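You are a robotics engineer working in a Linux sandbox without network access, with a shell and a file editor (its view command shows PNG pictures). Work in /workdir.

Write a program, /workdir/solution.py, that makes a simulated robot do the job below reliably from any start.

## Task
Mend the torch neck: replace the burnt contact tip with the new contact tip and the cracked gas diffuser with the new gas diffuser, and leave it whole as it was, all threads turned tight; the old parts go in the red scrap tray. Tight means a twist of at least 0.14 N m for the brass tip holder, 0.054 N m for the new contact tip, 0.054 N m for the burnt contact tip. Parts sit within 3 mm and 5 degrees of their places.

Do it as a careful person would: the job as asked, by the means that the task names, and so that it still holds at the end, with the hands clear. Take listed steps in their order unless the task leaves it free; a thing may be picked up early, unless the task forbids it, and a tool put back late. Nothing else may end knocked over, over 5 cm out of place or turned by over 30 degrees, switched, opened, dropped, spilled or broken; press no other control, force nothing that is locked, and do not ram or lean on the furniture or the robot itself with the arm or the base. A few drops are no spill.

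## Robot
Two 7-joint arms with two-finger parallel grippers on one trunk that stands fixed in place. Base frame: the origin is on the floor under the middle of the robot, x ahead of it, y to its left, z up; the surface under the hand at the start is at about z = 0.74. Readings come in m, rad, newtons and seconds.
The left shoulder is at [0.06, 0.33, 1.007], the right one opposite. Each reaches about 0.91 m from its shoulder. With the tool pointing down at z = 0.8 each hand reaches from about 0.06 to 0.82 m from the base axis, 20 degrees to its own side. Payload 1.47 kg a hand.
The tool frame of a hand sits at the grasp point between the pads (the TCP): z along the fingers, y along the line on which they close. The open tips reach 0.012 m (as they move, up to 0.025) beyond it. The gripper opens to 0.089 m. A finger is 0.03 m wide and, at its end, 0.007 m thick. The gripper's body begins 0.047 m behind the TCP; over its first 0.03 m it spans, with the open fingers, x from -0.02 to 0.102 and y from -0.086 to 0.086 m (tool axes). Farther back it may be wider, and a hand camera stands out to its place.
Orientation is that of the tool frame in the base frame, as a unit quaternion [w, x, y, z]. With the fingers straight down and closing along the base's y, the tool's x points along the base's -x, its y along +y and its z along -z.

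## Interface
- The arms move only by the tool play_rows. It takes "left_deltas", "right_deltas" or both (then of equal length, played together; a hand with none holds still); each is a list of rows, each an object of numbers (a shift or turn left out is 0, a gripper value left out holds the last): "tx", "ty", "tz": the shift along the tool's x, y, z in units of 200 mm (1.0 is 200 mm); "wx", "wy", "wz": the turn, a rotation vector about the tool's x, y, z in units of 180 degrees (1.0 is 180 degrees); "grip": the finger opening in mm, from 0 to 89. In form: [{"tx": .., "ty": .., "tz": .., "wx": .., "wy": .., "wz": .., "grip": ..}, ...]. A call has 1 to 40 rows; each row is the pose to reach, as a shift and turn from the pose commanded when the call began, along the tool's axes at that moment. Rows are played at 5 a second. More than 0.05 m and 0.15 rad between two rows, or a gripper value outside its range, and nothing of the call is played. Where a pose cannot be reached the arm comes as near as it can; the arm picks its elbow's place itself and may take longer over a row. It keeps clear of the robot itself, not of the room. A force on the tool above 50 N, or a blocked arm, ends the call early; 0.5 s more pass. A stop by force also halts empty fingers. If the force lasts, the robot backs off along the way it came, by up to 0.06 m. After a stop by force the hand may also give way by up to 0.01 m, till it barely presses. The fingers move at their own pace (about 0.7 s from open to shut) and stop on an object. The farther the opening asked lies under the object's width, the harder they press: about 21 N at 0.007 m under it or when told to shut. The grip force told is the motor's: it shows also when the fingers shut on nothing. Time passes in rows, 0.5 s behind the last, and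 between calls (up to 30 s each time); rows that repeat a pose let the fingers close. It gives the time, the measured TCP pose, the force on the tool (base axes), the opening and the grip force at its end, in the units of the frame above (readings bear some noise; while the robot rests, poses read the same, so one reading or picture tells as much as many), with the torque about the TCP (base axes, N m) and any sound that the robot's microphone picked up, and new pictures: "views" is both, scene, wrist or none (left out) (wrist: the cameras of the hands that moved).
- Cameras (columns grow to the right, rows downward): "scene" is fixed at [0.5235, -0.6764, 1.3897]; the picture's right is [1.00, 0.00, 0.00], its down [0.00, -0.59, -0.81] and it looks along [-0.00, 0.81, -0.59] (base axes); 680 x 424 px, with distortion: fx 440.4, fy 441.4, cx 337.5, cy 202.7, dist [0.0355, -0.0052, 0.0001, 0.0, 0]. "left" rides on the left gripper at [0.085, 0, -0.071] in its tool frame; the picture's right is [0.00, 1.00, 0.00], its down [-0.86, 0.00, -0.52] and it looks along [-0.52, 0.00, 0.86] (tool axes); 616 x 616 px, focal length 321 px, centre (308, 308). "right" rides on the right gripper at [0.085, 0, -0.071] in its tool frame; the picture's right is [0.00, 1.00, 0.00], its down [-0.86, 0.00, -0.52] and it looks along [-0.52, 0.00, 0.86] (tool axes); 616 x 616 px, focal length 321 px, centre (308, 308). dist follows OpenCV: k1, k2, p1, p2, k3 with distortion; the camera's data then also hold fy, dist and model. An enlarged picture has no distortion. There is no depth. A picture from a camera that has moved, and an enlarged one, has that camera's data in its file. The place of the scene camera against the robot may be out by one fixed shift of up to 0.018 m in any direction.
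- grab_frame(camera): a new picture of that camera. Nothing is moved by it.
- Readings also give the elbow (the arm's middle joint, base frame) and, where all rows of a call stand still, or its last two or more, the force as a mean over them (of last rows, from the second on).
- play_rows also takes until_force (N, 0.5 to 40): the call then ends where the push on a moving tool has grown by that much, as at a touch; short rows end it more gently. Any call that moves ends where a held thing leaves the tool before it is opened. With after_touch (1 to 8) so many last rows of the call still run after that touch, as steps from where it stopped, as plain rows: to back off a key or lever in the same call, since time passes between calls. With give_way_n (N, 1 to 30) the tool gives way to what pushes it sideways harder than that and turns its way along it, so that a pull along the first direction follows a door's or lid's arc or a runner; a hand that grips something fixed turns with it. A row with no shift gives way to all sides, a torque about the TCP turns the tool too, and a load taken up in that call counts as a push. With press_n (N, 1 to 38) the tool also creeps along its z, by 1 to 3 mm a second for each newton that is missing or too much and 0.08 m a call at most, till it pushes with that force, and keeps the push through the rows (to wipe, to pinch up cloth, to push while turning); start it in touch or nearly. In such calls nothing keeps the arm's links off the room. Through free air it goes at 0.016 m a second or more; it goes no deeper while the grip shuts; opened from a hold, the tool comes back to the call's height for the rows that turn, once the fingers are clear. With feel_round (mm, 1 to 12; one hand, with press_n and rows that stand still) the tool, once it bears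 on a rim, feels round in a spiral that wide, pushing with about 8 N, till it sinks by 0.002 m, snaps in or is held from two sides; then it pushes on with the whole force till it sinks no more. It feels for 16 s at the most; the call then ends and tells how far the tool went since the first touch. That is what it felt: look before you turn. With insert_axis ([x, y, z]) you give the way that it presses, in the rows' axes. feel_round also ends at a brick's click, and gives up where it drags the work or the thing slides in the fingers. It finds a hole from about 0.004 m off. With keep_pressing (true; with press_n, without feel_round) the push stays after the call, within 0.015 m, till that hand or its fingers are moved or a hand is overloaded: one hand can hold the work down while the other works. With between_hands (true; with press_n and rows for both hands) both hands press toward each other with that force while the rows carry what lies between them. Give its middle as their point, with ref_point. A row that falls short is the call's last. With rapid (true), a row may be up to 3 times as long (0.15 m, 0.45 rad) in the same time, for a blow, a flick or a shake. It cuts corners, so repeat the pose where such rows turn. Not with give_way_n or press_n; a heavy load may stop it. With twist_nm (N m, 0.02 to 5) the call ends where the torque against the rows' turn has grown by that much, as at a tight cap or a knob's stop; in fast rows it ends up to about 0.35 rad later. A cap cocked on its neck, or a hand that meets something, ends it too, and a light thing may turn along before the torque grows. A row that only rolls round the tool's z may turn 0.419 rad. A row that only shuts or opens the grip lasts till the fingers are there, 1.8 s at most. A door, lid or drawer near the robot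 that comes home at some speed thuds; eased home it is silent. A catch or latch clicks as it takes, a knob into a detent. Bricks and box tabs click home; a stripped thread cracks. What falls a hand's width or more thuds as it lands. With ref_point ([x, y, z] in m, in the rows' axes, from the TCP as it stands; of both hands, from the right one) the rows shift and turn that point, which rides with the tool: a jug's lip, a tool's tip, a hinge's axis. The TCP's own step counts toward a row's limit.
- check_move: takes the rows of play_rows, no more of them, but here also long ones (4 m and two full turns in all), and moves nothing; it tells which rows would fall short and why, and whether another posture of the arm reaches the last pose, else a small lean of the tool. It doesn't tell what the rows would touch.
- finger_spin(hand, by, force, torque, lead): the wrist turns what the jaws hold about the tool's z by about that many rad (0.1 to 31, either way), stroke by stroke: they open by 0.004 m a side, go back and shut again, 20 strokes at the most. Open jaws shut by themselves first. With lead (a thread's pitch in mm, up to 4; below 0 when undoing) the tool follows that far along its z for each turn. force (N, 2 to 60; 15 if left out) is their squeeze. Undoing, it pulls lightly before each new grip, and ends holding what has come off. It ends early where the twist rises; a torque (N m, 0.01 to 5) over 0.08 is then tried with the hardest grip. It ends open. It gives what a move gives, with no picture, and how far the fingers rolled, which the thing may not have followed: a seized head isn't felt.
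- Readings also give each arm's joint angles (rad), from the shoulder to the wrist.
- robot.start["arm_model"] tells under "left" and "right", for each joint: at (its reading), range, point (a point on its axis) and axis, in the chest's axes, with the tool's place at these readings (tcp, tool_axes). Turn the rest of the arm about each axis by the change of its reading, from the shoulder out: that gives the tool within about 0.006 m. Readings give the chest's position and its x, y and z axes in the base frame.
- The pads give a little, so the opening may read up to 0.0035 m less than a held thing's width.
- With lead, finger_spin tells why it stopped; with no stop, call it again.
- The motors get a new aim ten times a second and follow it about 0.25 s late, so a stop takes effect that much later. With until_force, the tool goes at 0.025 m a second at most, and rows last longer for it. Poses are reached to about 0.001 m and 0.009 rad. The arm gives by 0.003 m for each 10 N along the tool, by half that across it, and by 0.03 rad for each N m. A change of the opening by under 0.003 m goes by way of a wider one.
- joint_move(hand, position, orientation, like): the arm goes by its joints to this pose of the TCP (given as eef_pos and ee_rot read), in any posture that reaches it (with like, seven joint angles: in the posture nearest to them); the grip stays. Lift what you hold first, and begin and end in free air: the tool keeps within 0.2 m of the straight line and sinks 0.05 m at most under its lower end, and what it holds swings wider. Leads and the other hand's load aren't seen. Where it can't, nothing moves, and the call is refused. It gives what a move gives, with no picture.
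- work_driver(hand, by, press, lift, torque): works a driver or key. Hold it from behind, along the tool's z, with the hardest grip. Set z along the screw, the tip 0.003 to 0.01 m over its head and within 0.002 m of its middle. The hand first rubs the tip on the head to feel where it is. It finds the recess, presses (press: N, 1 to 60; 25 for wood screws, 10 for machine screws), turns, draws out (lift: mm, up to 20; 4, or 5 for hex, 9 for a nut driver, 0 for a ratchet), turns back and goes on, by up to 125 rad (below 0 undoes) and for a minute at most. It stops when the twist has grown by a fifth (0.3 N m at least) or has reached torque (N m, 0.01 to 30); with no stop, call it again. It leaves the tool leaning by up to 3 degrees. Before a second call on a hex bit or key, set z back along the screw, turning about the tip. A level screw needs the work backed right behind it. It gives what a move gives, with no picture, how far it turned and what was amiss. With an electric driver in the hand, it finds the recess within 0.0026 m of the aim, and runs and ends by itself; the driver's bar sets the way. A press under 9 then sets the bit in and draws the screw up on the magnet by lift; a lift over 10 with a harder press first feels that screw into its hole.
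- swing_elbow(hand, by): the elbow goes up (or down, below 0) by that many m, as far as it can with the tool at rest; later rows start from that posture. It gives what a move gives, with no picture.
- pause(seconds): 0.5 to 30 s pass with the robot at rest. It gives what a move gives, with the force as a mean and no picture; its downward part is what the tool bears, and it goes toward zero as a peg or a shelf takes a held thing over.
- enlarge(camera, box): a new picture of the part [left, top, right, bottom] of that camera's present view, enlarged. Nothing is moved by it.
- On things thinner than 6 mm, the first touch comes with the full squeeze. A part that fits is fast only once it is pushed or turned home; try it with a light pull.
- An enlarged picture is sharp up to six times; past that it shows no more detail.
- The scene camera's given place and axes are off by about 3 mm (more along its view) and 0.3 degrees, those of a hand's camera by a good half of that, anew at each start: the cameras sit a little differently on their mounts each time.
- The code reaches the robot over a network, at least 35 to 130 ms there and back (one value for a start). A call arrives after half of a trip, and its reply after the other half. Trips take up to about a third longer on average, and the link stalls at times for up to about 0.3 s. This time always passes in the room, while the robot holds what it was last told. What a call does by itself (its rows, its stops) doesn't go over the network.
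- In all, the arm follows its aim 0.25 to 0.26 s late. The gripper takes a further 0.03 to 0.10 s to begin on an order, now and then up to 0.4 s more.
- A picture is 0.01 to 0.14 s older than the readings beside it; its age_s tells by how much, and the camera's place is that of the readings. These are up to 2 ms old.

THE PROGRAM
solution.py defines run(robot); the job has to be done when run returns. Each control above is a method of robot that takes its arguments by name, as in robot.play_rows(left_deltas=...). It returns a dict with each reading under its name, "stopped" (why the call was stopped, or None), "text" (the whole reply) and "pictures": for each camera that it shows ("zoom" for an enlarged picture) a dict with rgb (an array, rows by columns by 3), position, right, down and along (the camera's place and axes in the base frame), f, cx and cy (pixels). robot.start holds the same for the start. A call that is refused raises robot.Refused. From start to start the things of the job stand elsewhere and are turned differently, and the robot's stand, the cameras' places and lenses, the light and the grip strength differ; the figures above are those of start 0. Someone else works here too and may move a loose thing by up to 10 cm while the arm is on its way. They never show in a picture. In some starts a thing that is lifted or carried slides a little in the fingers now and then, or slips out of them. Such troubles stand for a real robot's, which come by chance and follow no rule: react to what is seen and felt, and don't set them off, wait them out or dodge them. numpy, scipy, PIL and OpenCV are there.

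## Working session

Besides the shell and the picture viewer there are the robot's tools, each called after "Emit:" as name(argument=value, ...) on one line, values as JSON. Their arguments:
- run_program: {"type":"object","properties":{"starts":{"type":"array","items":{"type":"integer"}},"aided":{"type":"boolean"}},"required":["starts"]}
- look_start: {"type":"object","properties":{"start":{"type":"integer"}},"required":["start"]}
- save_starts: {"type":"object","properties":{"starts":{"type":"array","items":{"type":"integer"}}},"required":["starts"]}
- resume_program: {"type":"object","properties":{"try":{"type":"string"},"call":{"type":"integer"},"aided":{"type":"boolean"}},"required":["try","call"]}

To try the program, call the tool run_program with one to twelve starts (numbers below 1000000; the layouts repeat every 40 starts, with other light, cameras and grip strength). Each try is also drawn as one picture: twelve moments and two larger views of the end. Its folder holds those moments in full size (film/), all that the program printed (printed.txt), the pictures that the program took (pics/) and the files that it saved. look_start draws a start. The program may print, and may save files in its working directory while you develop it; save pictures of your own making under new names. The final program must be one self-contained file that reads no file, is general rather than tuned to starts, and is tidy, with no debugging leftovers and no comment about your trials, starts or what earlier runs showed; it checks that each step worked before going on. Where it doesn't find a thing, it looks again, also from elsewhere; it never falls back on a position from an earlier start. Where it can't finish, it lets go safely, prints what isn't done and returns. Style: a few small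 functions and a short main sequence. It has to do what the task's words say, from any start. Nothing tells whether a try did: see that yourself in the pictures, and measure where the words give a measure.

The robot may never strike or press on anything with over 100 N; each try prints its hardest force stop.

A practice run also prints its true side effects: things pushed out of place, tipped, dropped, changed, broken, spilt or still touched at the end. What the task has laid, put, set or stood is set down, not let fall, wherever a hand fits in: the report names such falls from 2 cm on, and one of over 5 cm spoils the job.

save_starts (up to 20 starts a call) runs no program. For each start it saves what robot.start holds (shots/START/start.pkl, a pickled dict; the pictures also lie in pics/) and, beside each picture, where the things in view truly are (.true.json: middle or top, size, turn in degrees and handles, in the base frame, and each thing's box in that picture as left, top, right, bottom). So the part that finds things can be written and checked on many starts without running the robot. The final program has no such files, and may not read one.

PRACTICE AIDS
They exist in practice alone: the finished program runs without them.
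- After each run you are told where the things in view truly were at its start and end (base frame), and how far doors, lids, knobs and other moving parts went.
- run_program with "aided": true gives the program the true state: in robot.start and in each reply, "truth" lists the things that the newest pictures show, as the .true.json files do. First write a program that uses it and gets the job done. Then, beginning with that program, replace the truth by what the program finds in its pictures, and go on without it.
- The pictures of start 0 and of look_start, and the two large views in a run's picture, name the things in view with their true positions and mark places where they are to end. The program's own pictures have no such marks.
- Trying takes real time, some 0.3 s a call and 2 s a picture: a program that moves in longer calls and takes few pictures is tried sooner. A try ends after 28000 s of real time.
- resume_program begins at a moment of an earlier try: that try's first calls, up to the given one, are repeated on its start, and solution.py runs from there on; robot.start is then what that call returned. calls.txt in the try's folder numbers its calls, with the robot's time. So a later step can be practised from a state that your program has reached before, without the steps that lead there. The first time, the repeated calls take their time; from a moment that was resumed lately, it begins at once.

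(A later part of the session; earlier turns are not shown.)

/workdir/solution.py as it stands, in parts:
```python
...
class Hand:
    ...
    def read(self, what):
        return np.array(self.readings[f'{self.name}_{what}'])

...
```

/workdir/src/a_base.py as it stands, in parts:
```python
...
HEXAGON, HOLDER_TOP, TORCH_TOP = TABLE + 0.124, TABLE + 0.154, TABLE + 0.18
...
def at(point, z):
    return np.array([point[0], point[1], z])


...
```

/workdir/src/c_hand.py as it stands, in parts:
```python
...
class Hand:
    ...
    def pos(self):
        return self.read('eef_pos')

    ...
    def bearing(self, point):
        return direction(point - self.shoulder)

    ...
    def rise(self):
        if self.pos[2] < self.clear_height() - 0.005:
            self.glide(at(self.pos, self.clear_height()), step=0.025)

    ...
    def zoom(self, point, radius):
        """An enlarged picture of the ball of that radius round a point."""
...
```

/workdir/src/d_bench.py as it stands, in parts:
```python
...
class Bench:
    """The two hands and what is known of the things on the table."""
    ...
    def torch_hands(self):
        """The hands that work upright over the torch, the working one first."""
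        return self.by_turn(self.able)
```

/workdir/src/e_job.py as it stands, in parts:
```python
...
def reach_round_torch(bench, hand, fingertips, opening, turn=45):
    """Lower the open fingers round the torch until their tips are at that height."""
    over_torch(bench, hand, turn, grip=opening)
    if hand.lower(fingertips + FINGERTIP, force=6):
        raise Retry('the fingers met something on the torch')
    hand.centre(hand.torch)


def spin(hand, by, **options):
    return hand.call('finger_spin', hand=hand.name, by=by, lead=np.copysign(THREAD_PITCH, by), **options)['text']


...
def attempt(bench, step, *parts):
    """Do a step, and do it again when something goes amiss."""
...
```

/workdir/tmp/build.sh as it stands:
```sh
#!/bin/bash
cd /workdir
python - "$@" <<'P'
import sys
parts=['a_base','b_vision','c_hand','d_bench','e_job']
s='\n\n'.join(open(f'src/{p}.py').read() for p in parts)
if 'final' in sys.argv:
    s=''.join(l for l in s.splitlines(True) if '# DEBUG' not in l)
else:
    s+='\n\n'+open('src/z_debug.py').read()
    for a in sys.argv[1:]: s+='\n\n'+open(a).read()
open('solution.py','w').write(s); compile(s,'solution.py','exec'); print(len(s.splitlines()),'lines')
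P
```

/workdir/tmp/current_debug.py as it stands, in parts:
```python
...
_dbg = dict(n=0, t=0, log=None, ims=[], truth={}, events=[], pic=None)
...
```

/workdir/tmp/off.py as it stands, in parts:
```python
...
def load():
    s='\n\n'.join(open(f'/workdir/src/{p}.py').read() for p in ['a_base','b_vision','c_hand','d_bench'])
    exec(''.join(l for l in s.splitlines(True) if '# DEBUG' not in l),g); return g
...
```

```bash
cd /workdir; python - <<'P'
import glob
for d in ['runs/045_start209','runs/042_start195','runs/042_start202','runs/041_start181','runs/041_start190','runs/040_start176','runs/045_start207','runs/045_start213','runs/045_start206','runs/042_start196']:
    calls = [l.split() for l in open(d + '/calls.txt') if l[0].isdigit()]
    print(d,[round(float(c[1])-float(calls[i-1][1]),1) for i,c in enumerate(calls) if c[-1]=='finger_spin'])
P
grep -h -A8 "^def tighten_holder" bak/v3/e_job.py; grep -h "torque': 0.2," runs/03[0-4]_*/log.txt | sed 's/.*!!//' | cut -c1-48 | sort | uniq -c | sort -k1nr | head -12; cp runs/045_start214/film.png tmp/a.png
```

```text
runs/045_start209 [11.7, 11.3, 65.7, 45.4, 66.7, 33.7, 10.4, 7.6]
runs/042_start195 [11.9, 11.4, 71.1, 59.2, 66.4, 33.0, 10.7, 8.2]
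runs/042_start202 [11.9, 11.5, 71.1, 45.7, 60.3, 31.5, 10.8, 8.1]
runs/041_start181 [11.5, 11.4, 70.3, 45.5, 60.1, 31.6, 10.3, 7.3]
runs/041_start190 [11.6, 11.3, 69.8, 45.8, 66.0, 33.1, 11.0, 14.0]
runs/040_start176 [11.5, 11.0, 70.1, 45.6, 66.7, 32.2, 11.3, 11.2]
runs/045_start207 [11.5, 11.2, 64.1, 45.5, 67.0, 33.3, 11.1, 11.0]
runs/045_start213 [11.3, 11.4, 70.0, 45.5, 67.6, 32.8, 11.9, 11.1]
runs/045_start206 [11.2, 11.3, 71.5, 46.1, 61.2, 31.8, 11.4, 7.3]
runs/042_start196 [11.8, 10.9, 70.2, 45.6, 65.2, 31.9, 10.5, 12.1]
def tighten_holder(bench):
    hand = bench.torch_hands()[0]
    flats = 120 - hand.side * hand.bearing(bench.torch) % 60
    reach_round_torch(bench, hand, HEXAGON + 0.0015, 0.032, turn=flats)
    tighten(hand, 3, torque=0.21, force=30)


def insert(bench, part, entry, depth):
    """Fetch a part and bring its foot down the torch's axis past the level entry, by depth at least."""
    101  ['fingers rolled: 0.035', 'strokes: 2', 'stoppe
      9  ['fingers rolled: 0.017', 'strokes: 2', 'stoppe
```

View /workdir/tmp/a.png

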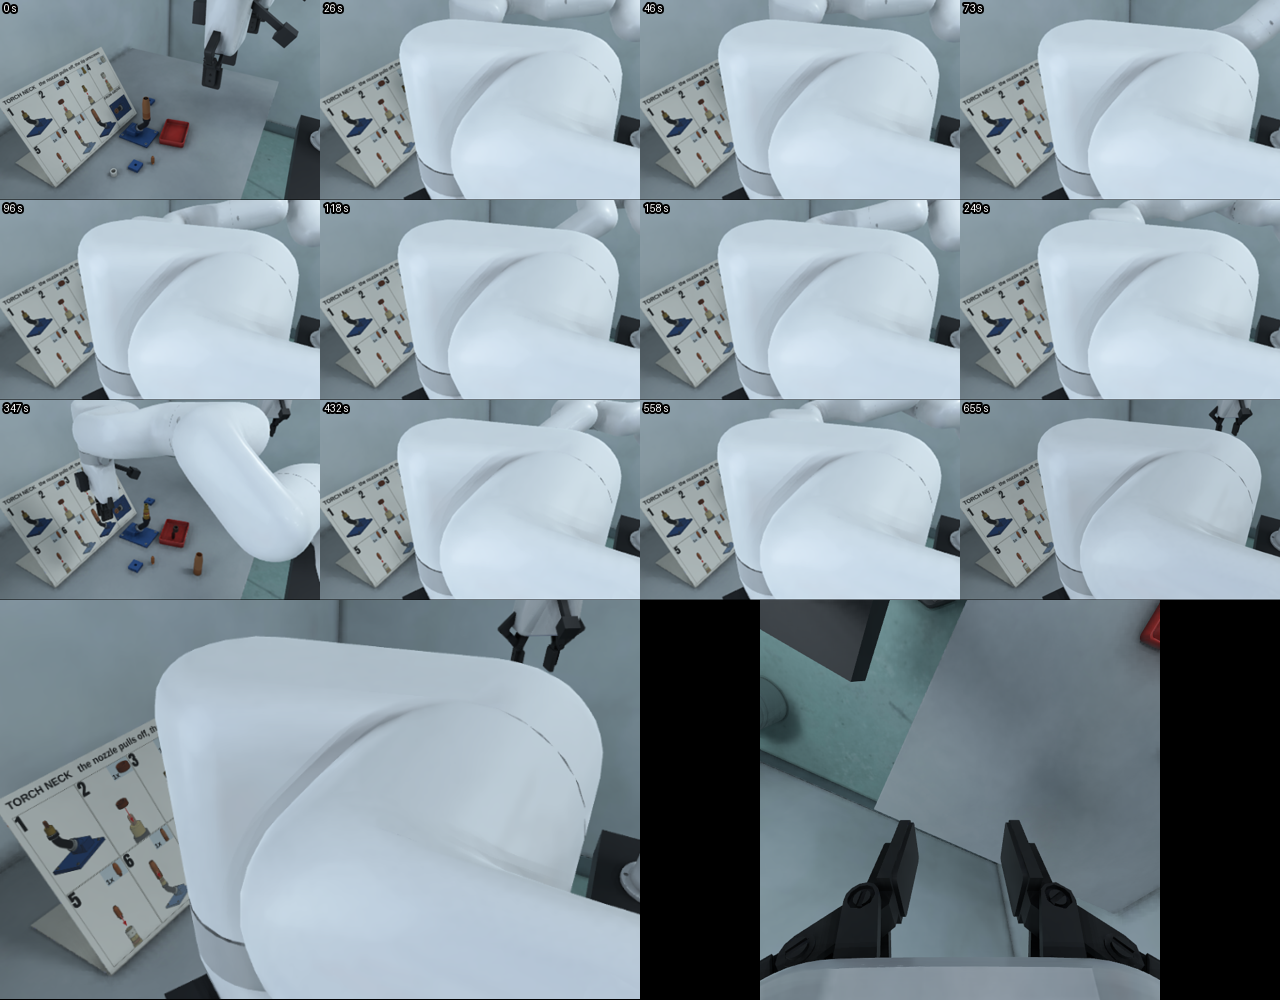

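```bash
cd /workdir; python - <<'P'
import glob,cv2,json,numpy as np,re
rows=[]
for d,T in ('runs/045_start209',(0.645,0.05)),('runs/040_start169',(0.645,0.05)),('runs/042_start202',(0.545,-0.1)),('runs/045_start213',(0.545,-0.1)):
    calls = [l.split() for l in open(d + '/calls.txt') if l[0].isdigit()]
    spins=[int(c[0]) for c in calls if c[-1]=='finger_spin']
    order=[int(c[0]) for c in calls if c[-1] in ('enlarge','grab_frame')]
    pics=sorted(p for p in glob.glob(d+'/pics/*.png') if not p.split('/')[-1].startswith('000'))
    ims=[]
    for n,p in zip(order,pics):
        if 'zoom' not in p: continue
        j=json.load(open(p[:-4]+'.json')); pos=np.array(j['position'])
        if not 1.025<pos[2]<1.045 or n>spins[-1]+8: continue
        ax=np.array([j['right'],j['down'],j['along']]).T
        l=(np.array([*T,0.872])-pos)@ax; u,v=j['cx']+j['f']*l[0]/l[2],j['cy']+j['f']*l[1]/l[2]; h=j['f']*0.016/l[2]
        if np.hypot(pos[0]-T[0],pos[1]-T[1])>0.095 or not(0<u<616 and 0<v<616) or j['f']<1300: continue
        M=np.array([[150/h,0,150-u*150/h],[0,150/h,170-v*150/h]])
        im=cv2.warpAffine(cv2.convertScaleAbs(cv2.imread(p),alpha=1.6),M,(300,220))
        cv2.putText(im,f"{d[-3:]} c{n} {np.degrees(np.arctan2(pos[1]-T[1],pos[0]-T[0])):.0f}",(3,210),0,0.6,(0,0,255),2); ims.append(im)
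    ims=ims[-4:]
    rows.append(np.hstack((ims+[np.zeros((220,300,3),np.uint8)]*4)[:4]))
cv2.imwrite('tmp/a.png',np.vstack(rows))
P
```

```text
(no output)
```

View /workdir/tmp/a.png

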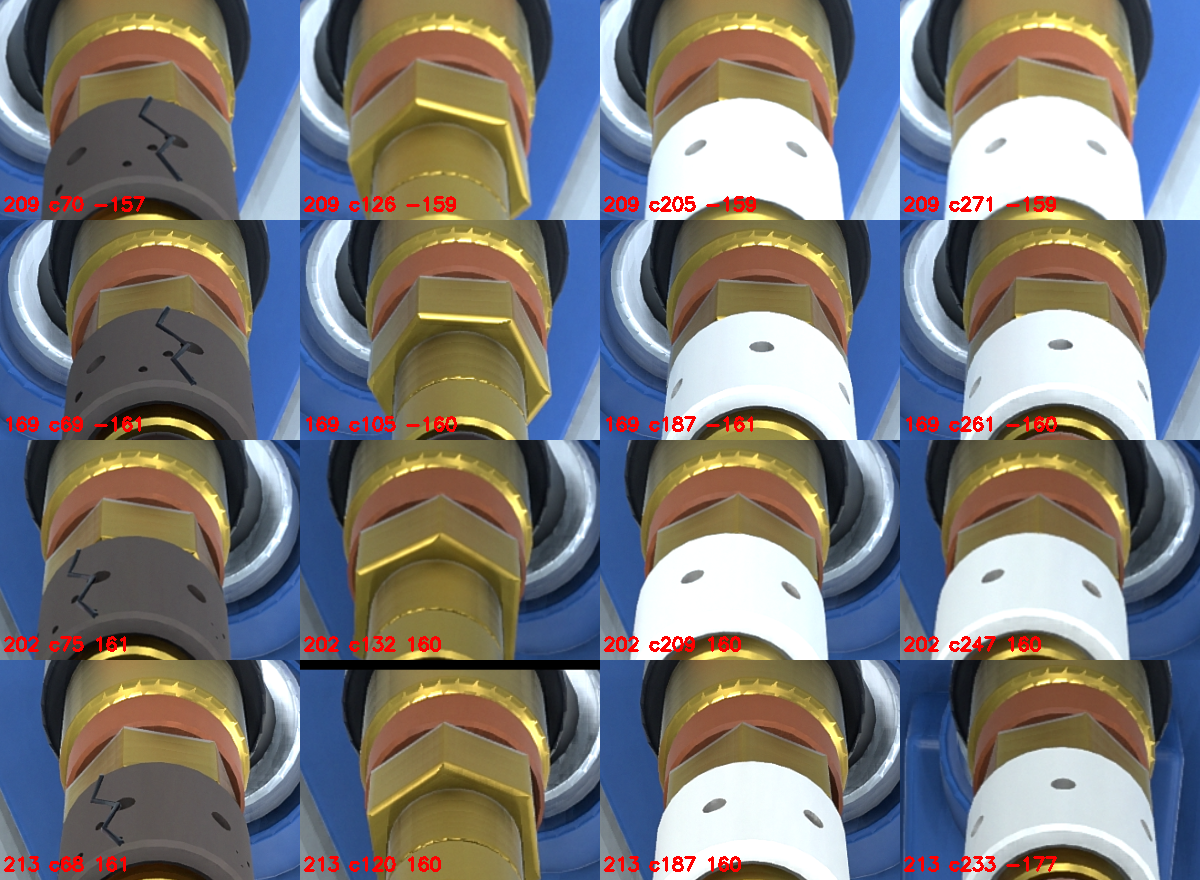

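```bash
cd /workdir; cat > tmp/x12.py <<'P'
def run(robot):
    bench = Bench(robot)
    attempt(bench, survey); attempt(bench, remove_nozzle); attempt(bench, scrap, bench.old_diffuser)
    hand = bench.torch_hands()[0]
    def yaw():
        hand.zoom(at(bench.torch, 0.87), 0.06)
        return _dbg['truth'].get('brass tip holder', {}).get('yaw')
    out, heard = [], set()
    for off in 0, 0, 12, 24, -12, -24:
        reach_round_torch(bench, hand, HEXAGON + 0.0015, 0.032, turn=120 + off - hand.side * hand.bearing(bench.torch) % 60)
        for k in range(4):
            text = spin(hand, 3, torque=0.2, force=30)
            out.append(f"{yaw():.0f}{'' if 'rose to the torque' in text else '~'}")
            heard |= {l[:70] for l in text.split('\n') if l and not l.startswith(('left_', 'right_', 'chest', 't:', 'right joints', 'left joints', 'strokes', 'fingers rolled', 'stopped: the twist at the wrist rose to the torque'))}
        out.append('|')
    print(' '.join(out), heard)
    hand.rise()
P
tmp/build.sh tmp/x12.py
```

```text
1344 lines
```

Emit:
run_program(starts=[209,202,181], aided=true)

```text
start 209: the program ran to its end; ended at 601 s after 228 calls; force stops 0; side effects: none; picture: runs/046_start209/film.png
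truly, at the start (base frame, m): new gas diffuser middle [0.552, 0.084, 0.749], turned -128.0 degrees; new contact tip middle [0.649, -0.074, 0.756], turned -47.0 degrees; copper nozzle middle [0.645, 0.05, 0.879], turned -90.0 degrees; burnt contact tip middle [0.645, 0.05, 0.904], turned -90.0 degrees; neck scrap tray top [0.551, -0.094, 0.744], turned -19.0 degrees
truly, at the end (base frame, m): brown insulator middle [0.645, 0.05, 0.86], turned -90.0 degrees; new gas diffuser middle [0.552, 0.084, 0.749], turned -128.0 degrees; brass tip holder middle [0.645, 0.05, 0.879], turned -111.0 degrees; new contact tip middle [0.649, -0.074, 0.756], turned -47.0 degrees; burnt contact tip middle [0.645, 0.05, 0.904], turned -111.0 degrees; cracked gas diffuser middle [0.577, -0.104, 0.753], turned -126.0 degrees; neck scrap tray top [0.551, -0.094, 0.744], turned -19.0 degrees; red scrap tray middle [0.551, -0.094, 0.752], turned -19.0 degrees; leaflet middle [0.908, 0.07, 0.873], turned -79.0 degrees
-103 -104 -104 -105 | -105 -105 -106~ -106 | -106 -106 -107 -107 | -107 -108~ -108 -108 | -108 -109 -110 -110 | -110 -111~ -111 -111 | set()

start 202: the program ran to its end; ended at 539 s after 251 calls; force stops 0; side effects: none; picture: runs/046_start202/film.png
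truly, at the start (base frame, m): new gas diffuser middle [0.587, 0.014, 0.749], turned 79.0 degrees; new contact tip middle [0.554, -0.024, 0.756], turned -84.0 degrees; copper nozzle middle [0.545, -0.1, 0.879], turned -90.0 degrees; burnt contact tip middle [0.545, -0.1, 0.904], turned -90.0 degrees; neck scrap tray top [0.511, -0.304, 0.744], turned -55.0 degrees
truly, at the end (base frame, m): brown insulator middle [0.545, -0.1, 0.86], turned -90.0 degrees; new gas diffuser middle [0.587, 0.014, 0.749], turned 79.0 degrees; brass tip holder middle [0.545, -0.1, 0.879], turned -118.0 degrees; new contact tip middle [0.554, -0.024, 0.756], turned -84.0 degrees; copper nozzle middle [0.384, -0.002, 0.78], turned -92.0 degrees; burnt contact tip middle [0.545, -0.1, 0.904], turned -118.0 degrees; cracked gas diffuser middle [0.525, -0.32, 0.753], turned -130.0 degrees; neck scrap tray top [0.511, -0.304, 0.744], turned -55.0 degrees; leaflet middle [0.771, -0.049, 0.873], turned -101.0 degrees; red scrap tray middle [0.511, -0.304, 0.752], turned -55.0 degrees
-101 -108 -113 -115 | -115 -115 -116 -116 | -116 -116 -116 -116~ | -116 -116 -117 -117~ | -117 -117 -117 -117 | -117 -117 -118 -118 | set()

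start 181: the program ran to its end; ended at 531 s after 220 calls; force stops 0; side effects: none; picture: runs/046_start181/film.png
truly, at the start (base frame, m): new gas diffuser middle [0.606, -0.099, 0.749], turned 1.0 degrees; new contact tip middle [0.574, 0.075, 0.756], turned 165.0 degrees; copper nozzle middle [0.545, 0.0, 0.879], turned -90.0 degrees; burnt contact tip middle [0.545, 0.0, 0.904], turned -90.0 degrees; neck scrap tray top [0.431, -0.096, 0.744], turned -68.0 degrees; red scrap tray middle [0.431, -0.096, 0.752], turned -68.0 degrees
truly, at the end (base frame, m): brown insulator middle [0.545, 0.0, 0.86], turned -90.0 degrees; new gas diffuser middle [0.606, -0.099, 0.749], turned 1.0 degrees; brass tip holder middle [0.545, 0.0, 0.879], turned -110.0 degrees; new contact tip middle [0.574, 0.075, 0.756], turned 165.0 degrees; copper nozzle middle [0.367, 0.061, 0.78], turned -86.0 degrees; burnt contact tip middle [0.545, 0.0, 0.904], turned -110.0 degrees; cracked gas diffuser middle [0.439, -0.117, 0.753], turned -154.0 degrees; neck scrap tray top [0.431, -0.096, 0.744], turned -68.0 degrees; red scrap tray middle [0.431, -0.096, 0.752], turned -68.0 degrees; leaflet middle [0.795, 0.054, 0.873], turned -96.0 degrees
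-102 -104 -105 -105 | -105 -106 -107 -107 | -107 -107 -107 -107 | -108 -108 -108 -108 | -108 -109 -109 -109~ | -110 -110 -110 -110 | set()
```

```bash
cd /workdir; tmp/build.sh final; cmp solution.py bak/v7/final_solution.py && echo same
```

```text
1255 lines
same
```

Emit:
run_program(starts=[215,216,217,218,219,220,221,222,223,224,225,226])

```text
start 215: the program ran to its end; ended at 614 s after 276 calls; force stops 0; side effects: none; picture: runs/047_start215/film.png
truly, at the start (base frame, m): new gas diffuser middle [0.461, 0.1, 0.749], turned 14.0 degrees; new contact tip middle [0.578, 0.205, 0.756], turned 102.0 degrees; copper nozzle middle [0.595, 0.0, 0.879], turned -90.0 degrees; burnt contact tip middle [0.595, 0.0, 0.904], turned -90.0 degrees; neck scrap tray top [0.48, -0.009, 0.744], turned -94.0 degrees; red scrap tray middle [0.48, -0.009, 0.752], turned -94.0 degrees
truly, at the end (base frame, m): brown insulator middle [0.595, 0.0, 0.86], turned -90.0 degrees; new gas diffuser middle [0.595, 0.0, 0.883], turned 93.0 degrees; brass tip holder middle [0.595, 0.0, 0.879], turned -104.0 degrees; new contact tip middle [0.595, 0.0, 0.904], turned 49.0 degrees; copper nozzle middle [0.595, 0.0, 0.879], turned -91.0 degrees; burnt contact tip middle [0.48, 0.015, 0.76], turned -13.0 degrees; cracked gas diffuser middle [0.479, -0.029, 0.753], turned -167.0 degrees; neck scrap tray top [0.48, -0.009, 0.744], turned -94.0 degrees

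start 216: the program ran to its end; ended at 623 s after 296 calls; force stops 0; side effects: none; picture: runs/047_start216/film.png
truly, at the start (base frame, m): new gas diffuser middle [0.498, 0.182, 0.749], turned -110.0 degrees; new contact tip middle [0.453, 0.251, 0.756], turned -64.0 degrees; copper nozzle middle [0.545, 0.0, 0.879], turned -90.0 degrees; burnt contact tip middle [0.545, 0.0, 0.904], turned -90.0 degrees; neck scrap tray top [0.474, -0.165, 0.744], turned -86.0 degrees; red scrap tray middle [0.474, -0.165, 0.752], turned -86.0 degrees
truly, at the end (base frame, m): brown insulator middle [0.545, 0.0, 0.86], turned -90.0 degrees; new gas diffuser middle [0.545, 0.0, 0.883], turned 170.0 degrees; brass tip holder middle [0.545, 0.0, 0.879], turned -104.0 degrees; new contact tip middle [0.545, 0.0, 0.904], turned -69.0 degrees; copper nozzle middle [0.544, 0.0, 0.879], turned -91.0 degrees; burnt contact tip middle [0.471, -0.143, 0.76], turned -178.0 degrees; cracked gas diffuser middle [0.473, -0.187, 0.753], turned -170.0 degrees; neck scrap tray top [0.474, -0.165, 0.744], turned -86.0 degrees; red scrap tray middle [0.474, -0.165, 0.752], turned -86.0 degrees

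start 217: the program ran to its end; ended at 700 s after 348 calls; force stops 0; side effects: none; picture: runs/047_start217/film.png
truly, at the start (base frame, m): new gas diffuser middle [0.61, 0.112, 0.749], turned -110.0 degrees; new contact tip middle [0.593, -0.119, 0.746], turned 1.0 degrees; copper nozzle middle [0.545, -0.05, 0.879], turned -90.0 degrees; burnt contact tip middle [0.545, -0.05, 0.904], turned -90.0 degrees; neck scrap tray top [0.551, -0.246, 0.744], turned -106.0 degrees; red scrap tray middle [0.551, -0.246, 0.752], turned -106.0 degrees
truly, at the end (base frame, m): new gas diffuser middle [0.545, -0.05, 0.883], turned -163.0 degrees; new contact tip middle [0.545, -0.05, 0.904], turned 132.0 degrees; copper nozzle middle [0.545, -0.05, 0.879], turned -97.0 degrees; burnt contact tip middle [0.558, -0.223, 0.76], turned 166.0 degrees; cracked gas diffuser middle [0.546, -0.268, 0.753], turned 180.0 degrees; neck scrap tray top [0.552, -0.246, 0.744], turned -106.0 degrees; red scrap tray middle [0.552, -0.246, 0.752], turned -106.0 degrees

start 218: the program ran to its end; ended at 687 s after 315 calls; force stops 0; side effects: none; picture: runs/047_start218/film.png
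truly, at the start (base frame, m): new gas diffuser middle [0.592, -0.015, 0.749], turned -110.0 degrees; new contact tip middle [0.451, 0.219, 0.756], turned 113.0 degrees; copper nozzle middle [0.545, 0.1, 0.879], turned -90.0 degrees; burnt contact tip middle [0.545, 0.1, 0.904], turned -90.0 degrees; neck scrap tray top [0.497, -0.027, 0.744], turned -113.0 degrees
truly, at the end (base frame, m): brown insulator middle [0.545, 0.1, 0.86], turned -90.0 degrees; new gas diffuser middle [0.545, 0.1, 0.883], turned 54.0 degrees; brass tip holder middle [0.545, 0.1, 0.879], turned -104.0 degrees; new contact tip middle [0.545, 0.1, 0.904], turned 78.0 degrees; copper nozzle middle [0.545, 0.1, 0.879], turned -93.0 degrees; burnt contact tip middle [0.507, -0.007, 0.76], turned -126.0 degrees; cracked gas diffuser middle [0.49, -0.048, 0.753], turned 167.0 degrees; neck scrap tray top [0.497, -0.027, 0.744], turned -113.0 degrees
Trouble: the new contact tip slipped out of the fingers.

start 219: the program ran to its end; ended at 663 s after 339 calls; force stops 0; side effects: none; picture: runs/047_start219/film.png
truly, at the start (base frame, m): new gas diffuser middle [0.618, 0.125, 0.749], turned 51.0 degrees; new contact tip middle [0.697, 0.056, 0.756], turned -42.0 degrees; copper nozzle middle [0.595, -0.1, 0.879], turned -90.0 degrees; burnt contact tip middle [0.595, -0.1, 0.904], turned -90.0 degrees; neck scrap tray top [0.496, -0.204, 0.744], turned -109.0 degrees; red scrap tray middle [0.496, -0.204, 0.752], turned -109.0 degrees
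truly, at the end (base frame, m): new contact tip middle [0.595, -0.1, 0.904], turned -10.0 degrees; copper nozzle middle [0.595, -0.1, 0.879], turned -90.0 degrees; burnt contact tip middle [0.504, -0.18, 0.76], turned 174.0 degrees; cracked gas diffuser middle [0.49, -0.228, 0.753], turned -173.0 degrees; neck scrap tray top [0.496, -0.204, 0.744], turned -109.0 degrees; red scrap tray middle [0.496, -0.204, 0.752], turned -109.0 degrees

start 220: the program ran to its end; ended at 594 s after 286 calls; force stops 0; side effects: none; picture: runs/047_start220/film.png
truly, at the start (base frame, m): new gas diffuser middle [0.536, 0.013, 0.749], turned 39.0 degrees; new contact tip middle [0.473, 0.128, 0.756], turned -165.0 degrees; copper nozzle middle [0.595, 0.1, 0.879], turned -90.0 degrees; burnt contact tip middle [0.595, 0.1, 0.904], turned -90.0 degrees; neck scrap tray top [0.518, -0.09, 0.744], turned -111.0 degrees; red scrap tray middle [0.518, -0.09, 0.752], turned -111.0 degrees
truly, at the end (base frame, m): brown insulator middle [0.595, 0.1, 0.86], turned -90.0 degrees; new gas diffuser middle [0.595, 0.1, 0.883], turned 148.0 degrees; brass tip holder middle [0.595, 0.1, 0.879], turned -106.0 degrees; new contact tip middle [0.595, 0.1, 0.904], turned -147.0 degrees; copper nozzle middle [0.595, 0.099, 0.879], turned -90.0 degrees; burnt contact tip middle [0.526, -0.072, 0.76], turned -51.0 degrees; cracked gas diffuser middle [0.51, -0.111, 0.753], turned -49.0 degrees; neck scrap tray top [0.518, -0.09, 0.744], turned -111.0 degrees

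start 221: the program ran to its end; ended at 622 s after 276 calls; force stops 0; side effects: none; picture: runs/047_start221/film.png
truly, at the start (base frame, m): new gas diffuser middle [0.606, -0.099, 0.749], turned 1.0 degrees; new contact tip middle [0.574, 0.075, 0.756], turned 165.0 degrees; copper nozzle middle [0.545, 0.0, 0.879], turned -90.0 degrees; burnt contact tip middle [0.545, 0.0, 0.904], turned -90.0 degrees; neck scrap tray top [0.431, -0.096, 0.744], turned -68.0 degrees; red scrap tray middle [0.431, -0.096, 0.752], turned -68.0 degrees
truly, at the end (base frame, m): brown insulator middle [0.545, 0.0, 0.86], turned -90.0 degrees; new gas diffuser middle [0.545, 0.0, 0.883], turned 20.0 degrees; brass tip holder middle [0.545, 0.0, 0.879], turned -105.0 degrees; new contact tip middle [0.545, 0.0, 0.904], turned -104.0 degrees; copper nozzle middle [0.545, 0.0, 0.879], turned -78.0 degrees; burnt contact tip middle [0.422, -0.075, 0.76], turned -163.0 degrees; cracked gas diffuser middle [0.438, -0.117, 0.753], turned -165.0 degrees; neck scrap tray top [0.431, -0.096, 0.744], turned -68.0 degrees

start 222: the program ran to its end; ended at 782 s after 403 calls; force stops 0; side effects: none; picture: runs/047_start222/film.png
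truly, at the start (base frame, m): new gas diffuser middle [0.562, 0.266, 0.749], turned -6.0 degrees; new contact tip middle [0.544, 0.019, 0.756], turned 70.0 degrees; copper nozzle middle [0.645, 0.05, 0.879], turned -90.0 degrees; burnt contact tip middle [0.645, 0.05, 0.904], turned -90.0 degrees; neck scrap tray top [0.639, -0.108, 0.744], turned -113.0 degrees
truly, at the end (base frame, m): brown insulator middle [0.645, 0.05, 0.86], turned -90.0 degrees; new gas diffuser middle [0.645, 0.05, 0.883], turned -96.0 degrees; brass tip holder middle [0.645, 0.05, 0.879], turned -104.0 degrees; new contact tip middle [0.645, 0.05, 0.904], turned 105.0 degrees; copper nozzle middle [0.645, 0.05, 0.879], turned -92.0 degrees; burnt contact tip middle [0.642, -0.079, 0.75], turned -160.0 degrees; cracked gas diffuser middle [0.634, -0.124, 0.753], turned 1.0 degrees; neck scrap tray top [0.64, -0.108, 0.744], turned -113.0 degrees
Trouble: the new contact tip did not go in.
Trouble: the new contact tip slipped out of the fingers.

start 223: the program ran to its end; ended at 635 s after 271 calls; force stops 0; side effects: none; picture: runs/047_start223/film.png
truly, at the start (base frame, m): new gas diffuser middle [0.477, 0.036, 0.749], turned 45.0 degrees; new contact tip middle [0.605, -0.019, 0.756], turned -100.0 degrees; copper nozzle middle [0.545, 0.05, 0.879], turned -90.0 degrees; burnt contact tip middle [0.545, 0.05, 0.904], turned -90.0 degrees; neck scrap tray top [0.5, -0.164, 0.744], turned -116.0 degrees; red scrap tray middle [0.5, -0.164, 0.752], turned -116.0 degrees
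truly, at the end (base frame, m): brown insulator middle [0.545, 0.05, 0.86], turned -90.0 degrees; new gas diffuser middle [0.545, 0.05, 0.883], turned -127.0 degrees; brass tip holder middle [0.545, 0.05, 0.879], turned -103.0 degrees; new contact tip middle [0.545, 0.05, 0.904], turned -17.0 degrees; copper nozzle middle [0.545, 0.05, 0.879], turned -100.0 degrees; burnt contact tip middle [0.51, -0.142, 0.76], turned -97.0 degrees; cracked gas diffuser middle [0.49, -0.184, 0.753], turned 157.0 degrees; neck scrap tray top [0.5, -0.164, 0.744], turned -116.0 degrees

start 224: the program ran to its end; ended at 578 s after 256 calls; force stops 0; side effects: none; picture: runs/047_start224/film.png
truly, at the start (base frame, m): new gas diffuser middle [0.592, -0.006, 0.749], turned 29.0 degrees; new contact tip middle [0.644, 0.225, 0.756], turned 159.0 degrees; copper nozzle middle [0.545, 0.1, 0.879], turned -90.0 degrees; burnt contact tip middle [0.545, 0.1, 0.904], turned -90.0 degrees; neck scrap tray top [0.515, -0.121, 0.744], turned -76.0 degrees; red scrap tray middle [0.515, -0.121, 0.752], turned -76.0 degrees
truly, at the end (base frame, m): brown insulator middle [0.545, 0.1, 0.86], turned -90.0 degrees; new gas diffuser middle [0.545, 0.1, 0.883], turned 58.0 degrees; brass tip holder middle [0.545, 0.1, 0.879], turned -105.0 degrees; new contact tip middle [0.545, 0.1, 0.904], turned 120.0 degrees; copper nozzle middle [0.545, 0.099, 0.879], turned -93.0 degrees; burnt contact tip middle [0.51, -0.1, 0.76], turned -164.0 degrees; cracked gas diffuser middle [0.52, -0.142, 0.753], turned -162.0 degrees; neck scrap tray top [0.515, -0.121, 0.744], turned -76.0 degrees

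start 225: the program ran to its end; ended at 754 s after 387 calls; force stops 0; side effects: none; picture: runs/047_start225/film.png
truly, at the start (base frame, m): new gas diffuser middle [0.489, 0.006, 0.749], turned -101.0 degrees; new contact tip middle [0.624, 0.22, 0.756], turned -153.0 degrees; copper nozzle middle [0.545, 0.0, 0.879], turned -90.0 degrees; burnt contact tip middle [0.545, 0.0, 0.904], turned -90.0 degrees; neck scrap tray top [0.487, -0.17, 0.744], turned -76.0 degrees
truly, at the end (base frame, m): brown insulator middle [0.545, 0.0, 0.86], turned -90.0 degrees; new gas diffuser middle [0.545, 0.0, 0.883], turned -99.0 degrees; brass tip holder middle [0.545, 0.0, 0.879], turned -104.0 degrees; new contact tip middle [0.545, 0.0, 0.904], turned 69.0 degrees; copper nozzle middle [0.545, 0.0, 0.879], turned -74.0 degrees; burnt contact tip middle [0.481, -0.147, 0.76], turned -164.0 degrees; cracked gas diffuser middle [0.492, -0.192, 0.753], turned -163.0 degrees; neck scrap tray top [0.488, -0.17, 0.744], turned -76.0 degrees; red scrap tray middle [0.488, -0.17, 0.752], turned -76.0 degrees
Trouble: the new contact tip slipped out of the fingers.
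Trouble: the nozzle slipped out of the fingers.

start 226: the program ran to its end; ended at 601 s after 274 calls; force stops 0; side effects: none; picture: runs/047_start226/film.png
truly, at the start (base frame, m): new gas diffuser middle [0.498, 0.314, 0.749], turned 18.0 degrees; new contact tip middle [0.508, 0.25, 0.756], turned 77.0 degrees; copper nozzle middle [0.645, 0.05, 0.879], turned -90.0 degrees; burnt contact tip middle [0.645, 0.05, 0.904], turned -90.0 degrees; neck scrap tray top [0.546, -0.026, 0.744], turned -83.0 degrees; red scrap tray middle [0.546, -0.026, 0.752], turned -83.0 degrees
truly, at the end (base frame, m): new contact tip middle [0.645, 0.05, 0.904], turned 79.0 degrees; copper nozzle middle [0.645, 0.049, 0.88], turned -91.0 degrees; burnt contact tip middle [0.543, -0.005, 0.76], turned -21.0 degrees; cracked gas diffuser middle [0.549, -0.05, 0.753], turned -34.0 degrees; neck scrap tray top [0.546, -0.026, 0.744], turned -83.0 degrees
```

```bash
cd /workdir; python - <<'P'
import glob,cv2,json,numpy as np
ims=[]
def add(p,label):
    im=cv2.resize(cv2.convertScaleAbs(cv2.imread(p),alpha=1.3),(300,300)); cv2.putText(im,label,(4,18),0,0.6,(0,0,255),2); ims.append(im)
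def load(d):
    calls=[l.split() for l in open(d+'/calls.txt') if l[0].isdigit()]
    order=[int(c[0]) for c in calls if c[-1] in ('enlarge','grab_frame')]
    pics=sorted(p for p in glob.glob(d+'/pics/*.png') if not p.split('/')[-1].startswith('000'))
    return calls,order,pics
for d in 'runs/045_start205','runs/045_start210','runs/045_start211','runs/047_start219','runs/047_start226':
    calls,order,pics=load(d); last=max(int(c[0]) for c in calls if c[-1]=='finger_spin')
    add(pics[next(i for i,n in enumerate(order) if n>last)],d[-3:])
calls,order,pics=load('runs/045_start214')
for p in [p for p in pics if 'zoom' not in p][-2:]: add(p,'214 '+p.split('/')[-1][:3])
add(sorted(glob.glob('runs/047_start222/film/*.png'))[-1],'222 end')
cv2.imwrite('tmp/a.png',np.vstack([np.hstack(ims[:4]),np.hstack(ims[4:8])]))
P
grep -c Trouble runs/04[57]_*/printed.txt | grep -v ":0"; cat runs/04[57]_*/printed.txt | sort | uniq -c; cmp solution.py runs/047_start226/solution.py && cmp solution.py runs/045_start203/solution.py && echo final-is-tested; grep -n "#" solution.py | cut -c1-150; grep -n "open(\|import \|\.load(" solution.py
```

```text
runs/045_start208/printed.txt:2
runs/045_start209/printed.txt:1
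runs/045_start210/printed.txt:2
runs/047_start218/printed.txt:1
runs/047_start222/printed.txt:2
runs/047_start225/printed.txt:2
      1 Trouble: the new contact tip did not go in.
      3 Trouble: the new contact tip slipped out of the fingers.
      1 Trouble: the new gas diffuser is no longer where it was.
      5 Trouble: the nozzle slipped out of the fingers.
final-is-tested
12:DOWN = Rot.from_quat([0, 1, 0, 0])  # the tool pointing straight down
18:THREAD_PITCH = 1.25  # mm
19:HOLDER_TORQUE, TIP_TORQUE, NIP_TORQUE = 0.2, 0.08, 0.11  # N m, with a margin over what counts as tight
20:FINGERTIP = 0.025  # how far the shut fingers reach beyond the TCP
21:FINGER_ROW = 358  # a hand camera sees its own fingers below this row
22:LEANS = (0, 12, -12, 24, -24, 35, -35, -46, -58)  # pitches at which a lying part may be taken
23:STEEP = -58  # a lying part taken at this pitch stands upright a quarter turn on
24:LOOKOUTS = ((0.49, 0.06, 1.15, 0), (0.5, 0.24, 1.13, 15), (0.34, 0.1, 1.15, 0), (0.56, 0.14, 1.07, 90))  # x, y, z, yaw
25:MISSES = 3  # vain looks at one place before it is passed over
26:CLEAR_MATCH, GOOD_MATCH, FAIR_MATCH, FAINT_MATCH = 0.6, 0.5, 0.42, 0.3  # how well an outline lies on edges
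77:# ---- Seeing: fitting the outlines of turned parts to pictures ----
288:# ---- The parts and the hands ----
529:# ---- The table: finding things and keeping clear of them ----
827:# ---- Working at the torch ----
938:# ---- Taking parts from the table and setting them down ----
1103:# ---- The steps of the job ----
2:from collections import namedtuple
3:from functools import cached_property
4:from itertools import chain, product
6:import cv2
7:import numpy as np
8:from scipy import ndimage
9:from scipy.spatial.transform import Rotation as Rot
```

View /workdir/tmp/a.png

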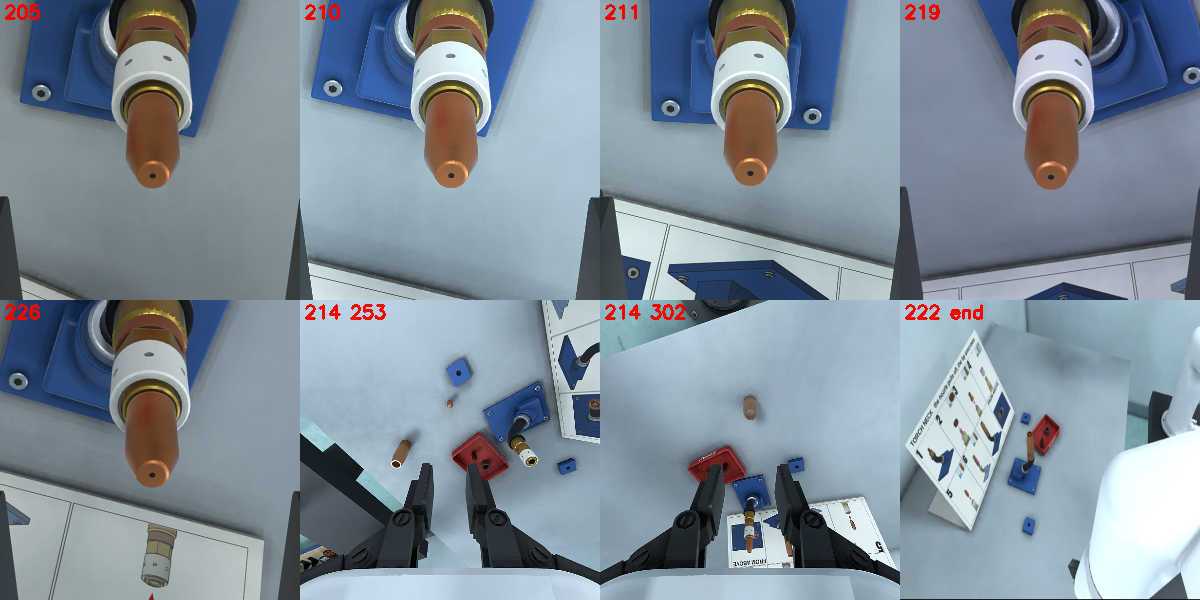

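```bash
cd /workdir && cmp solution.py bak/v7/final_solution.py && echo "identical to tested version" && python3 -c "import ast;ast.parse(open('solution.py').read());print('parses')" && wc -l solution.py && grep -nE "open\(|truth|pickle|imwrite|imread|\.save\(" solution.py
```

```text
identical to tested version
parses
1255 solution.py
```

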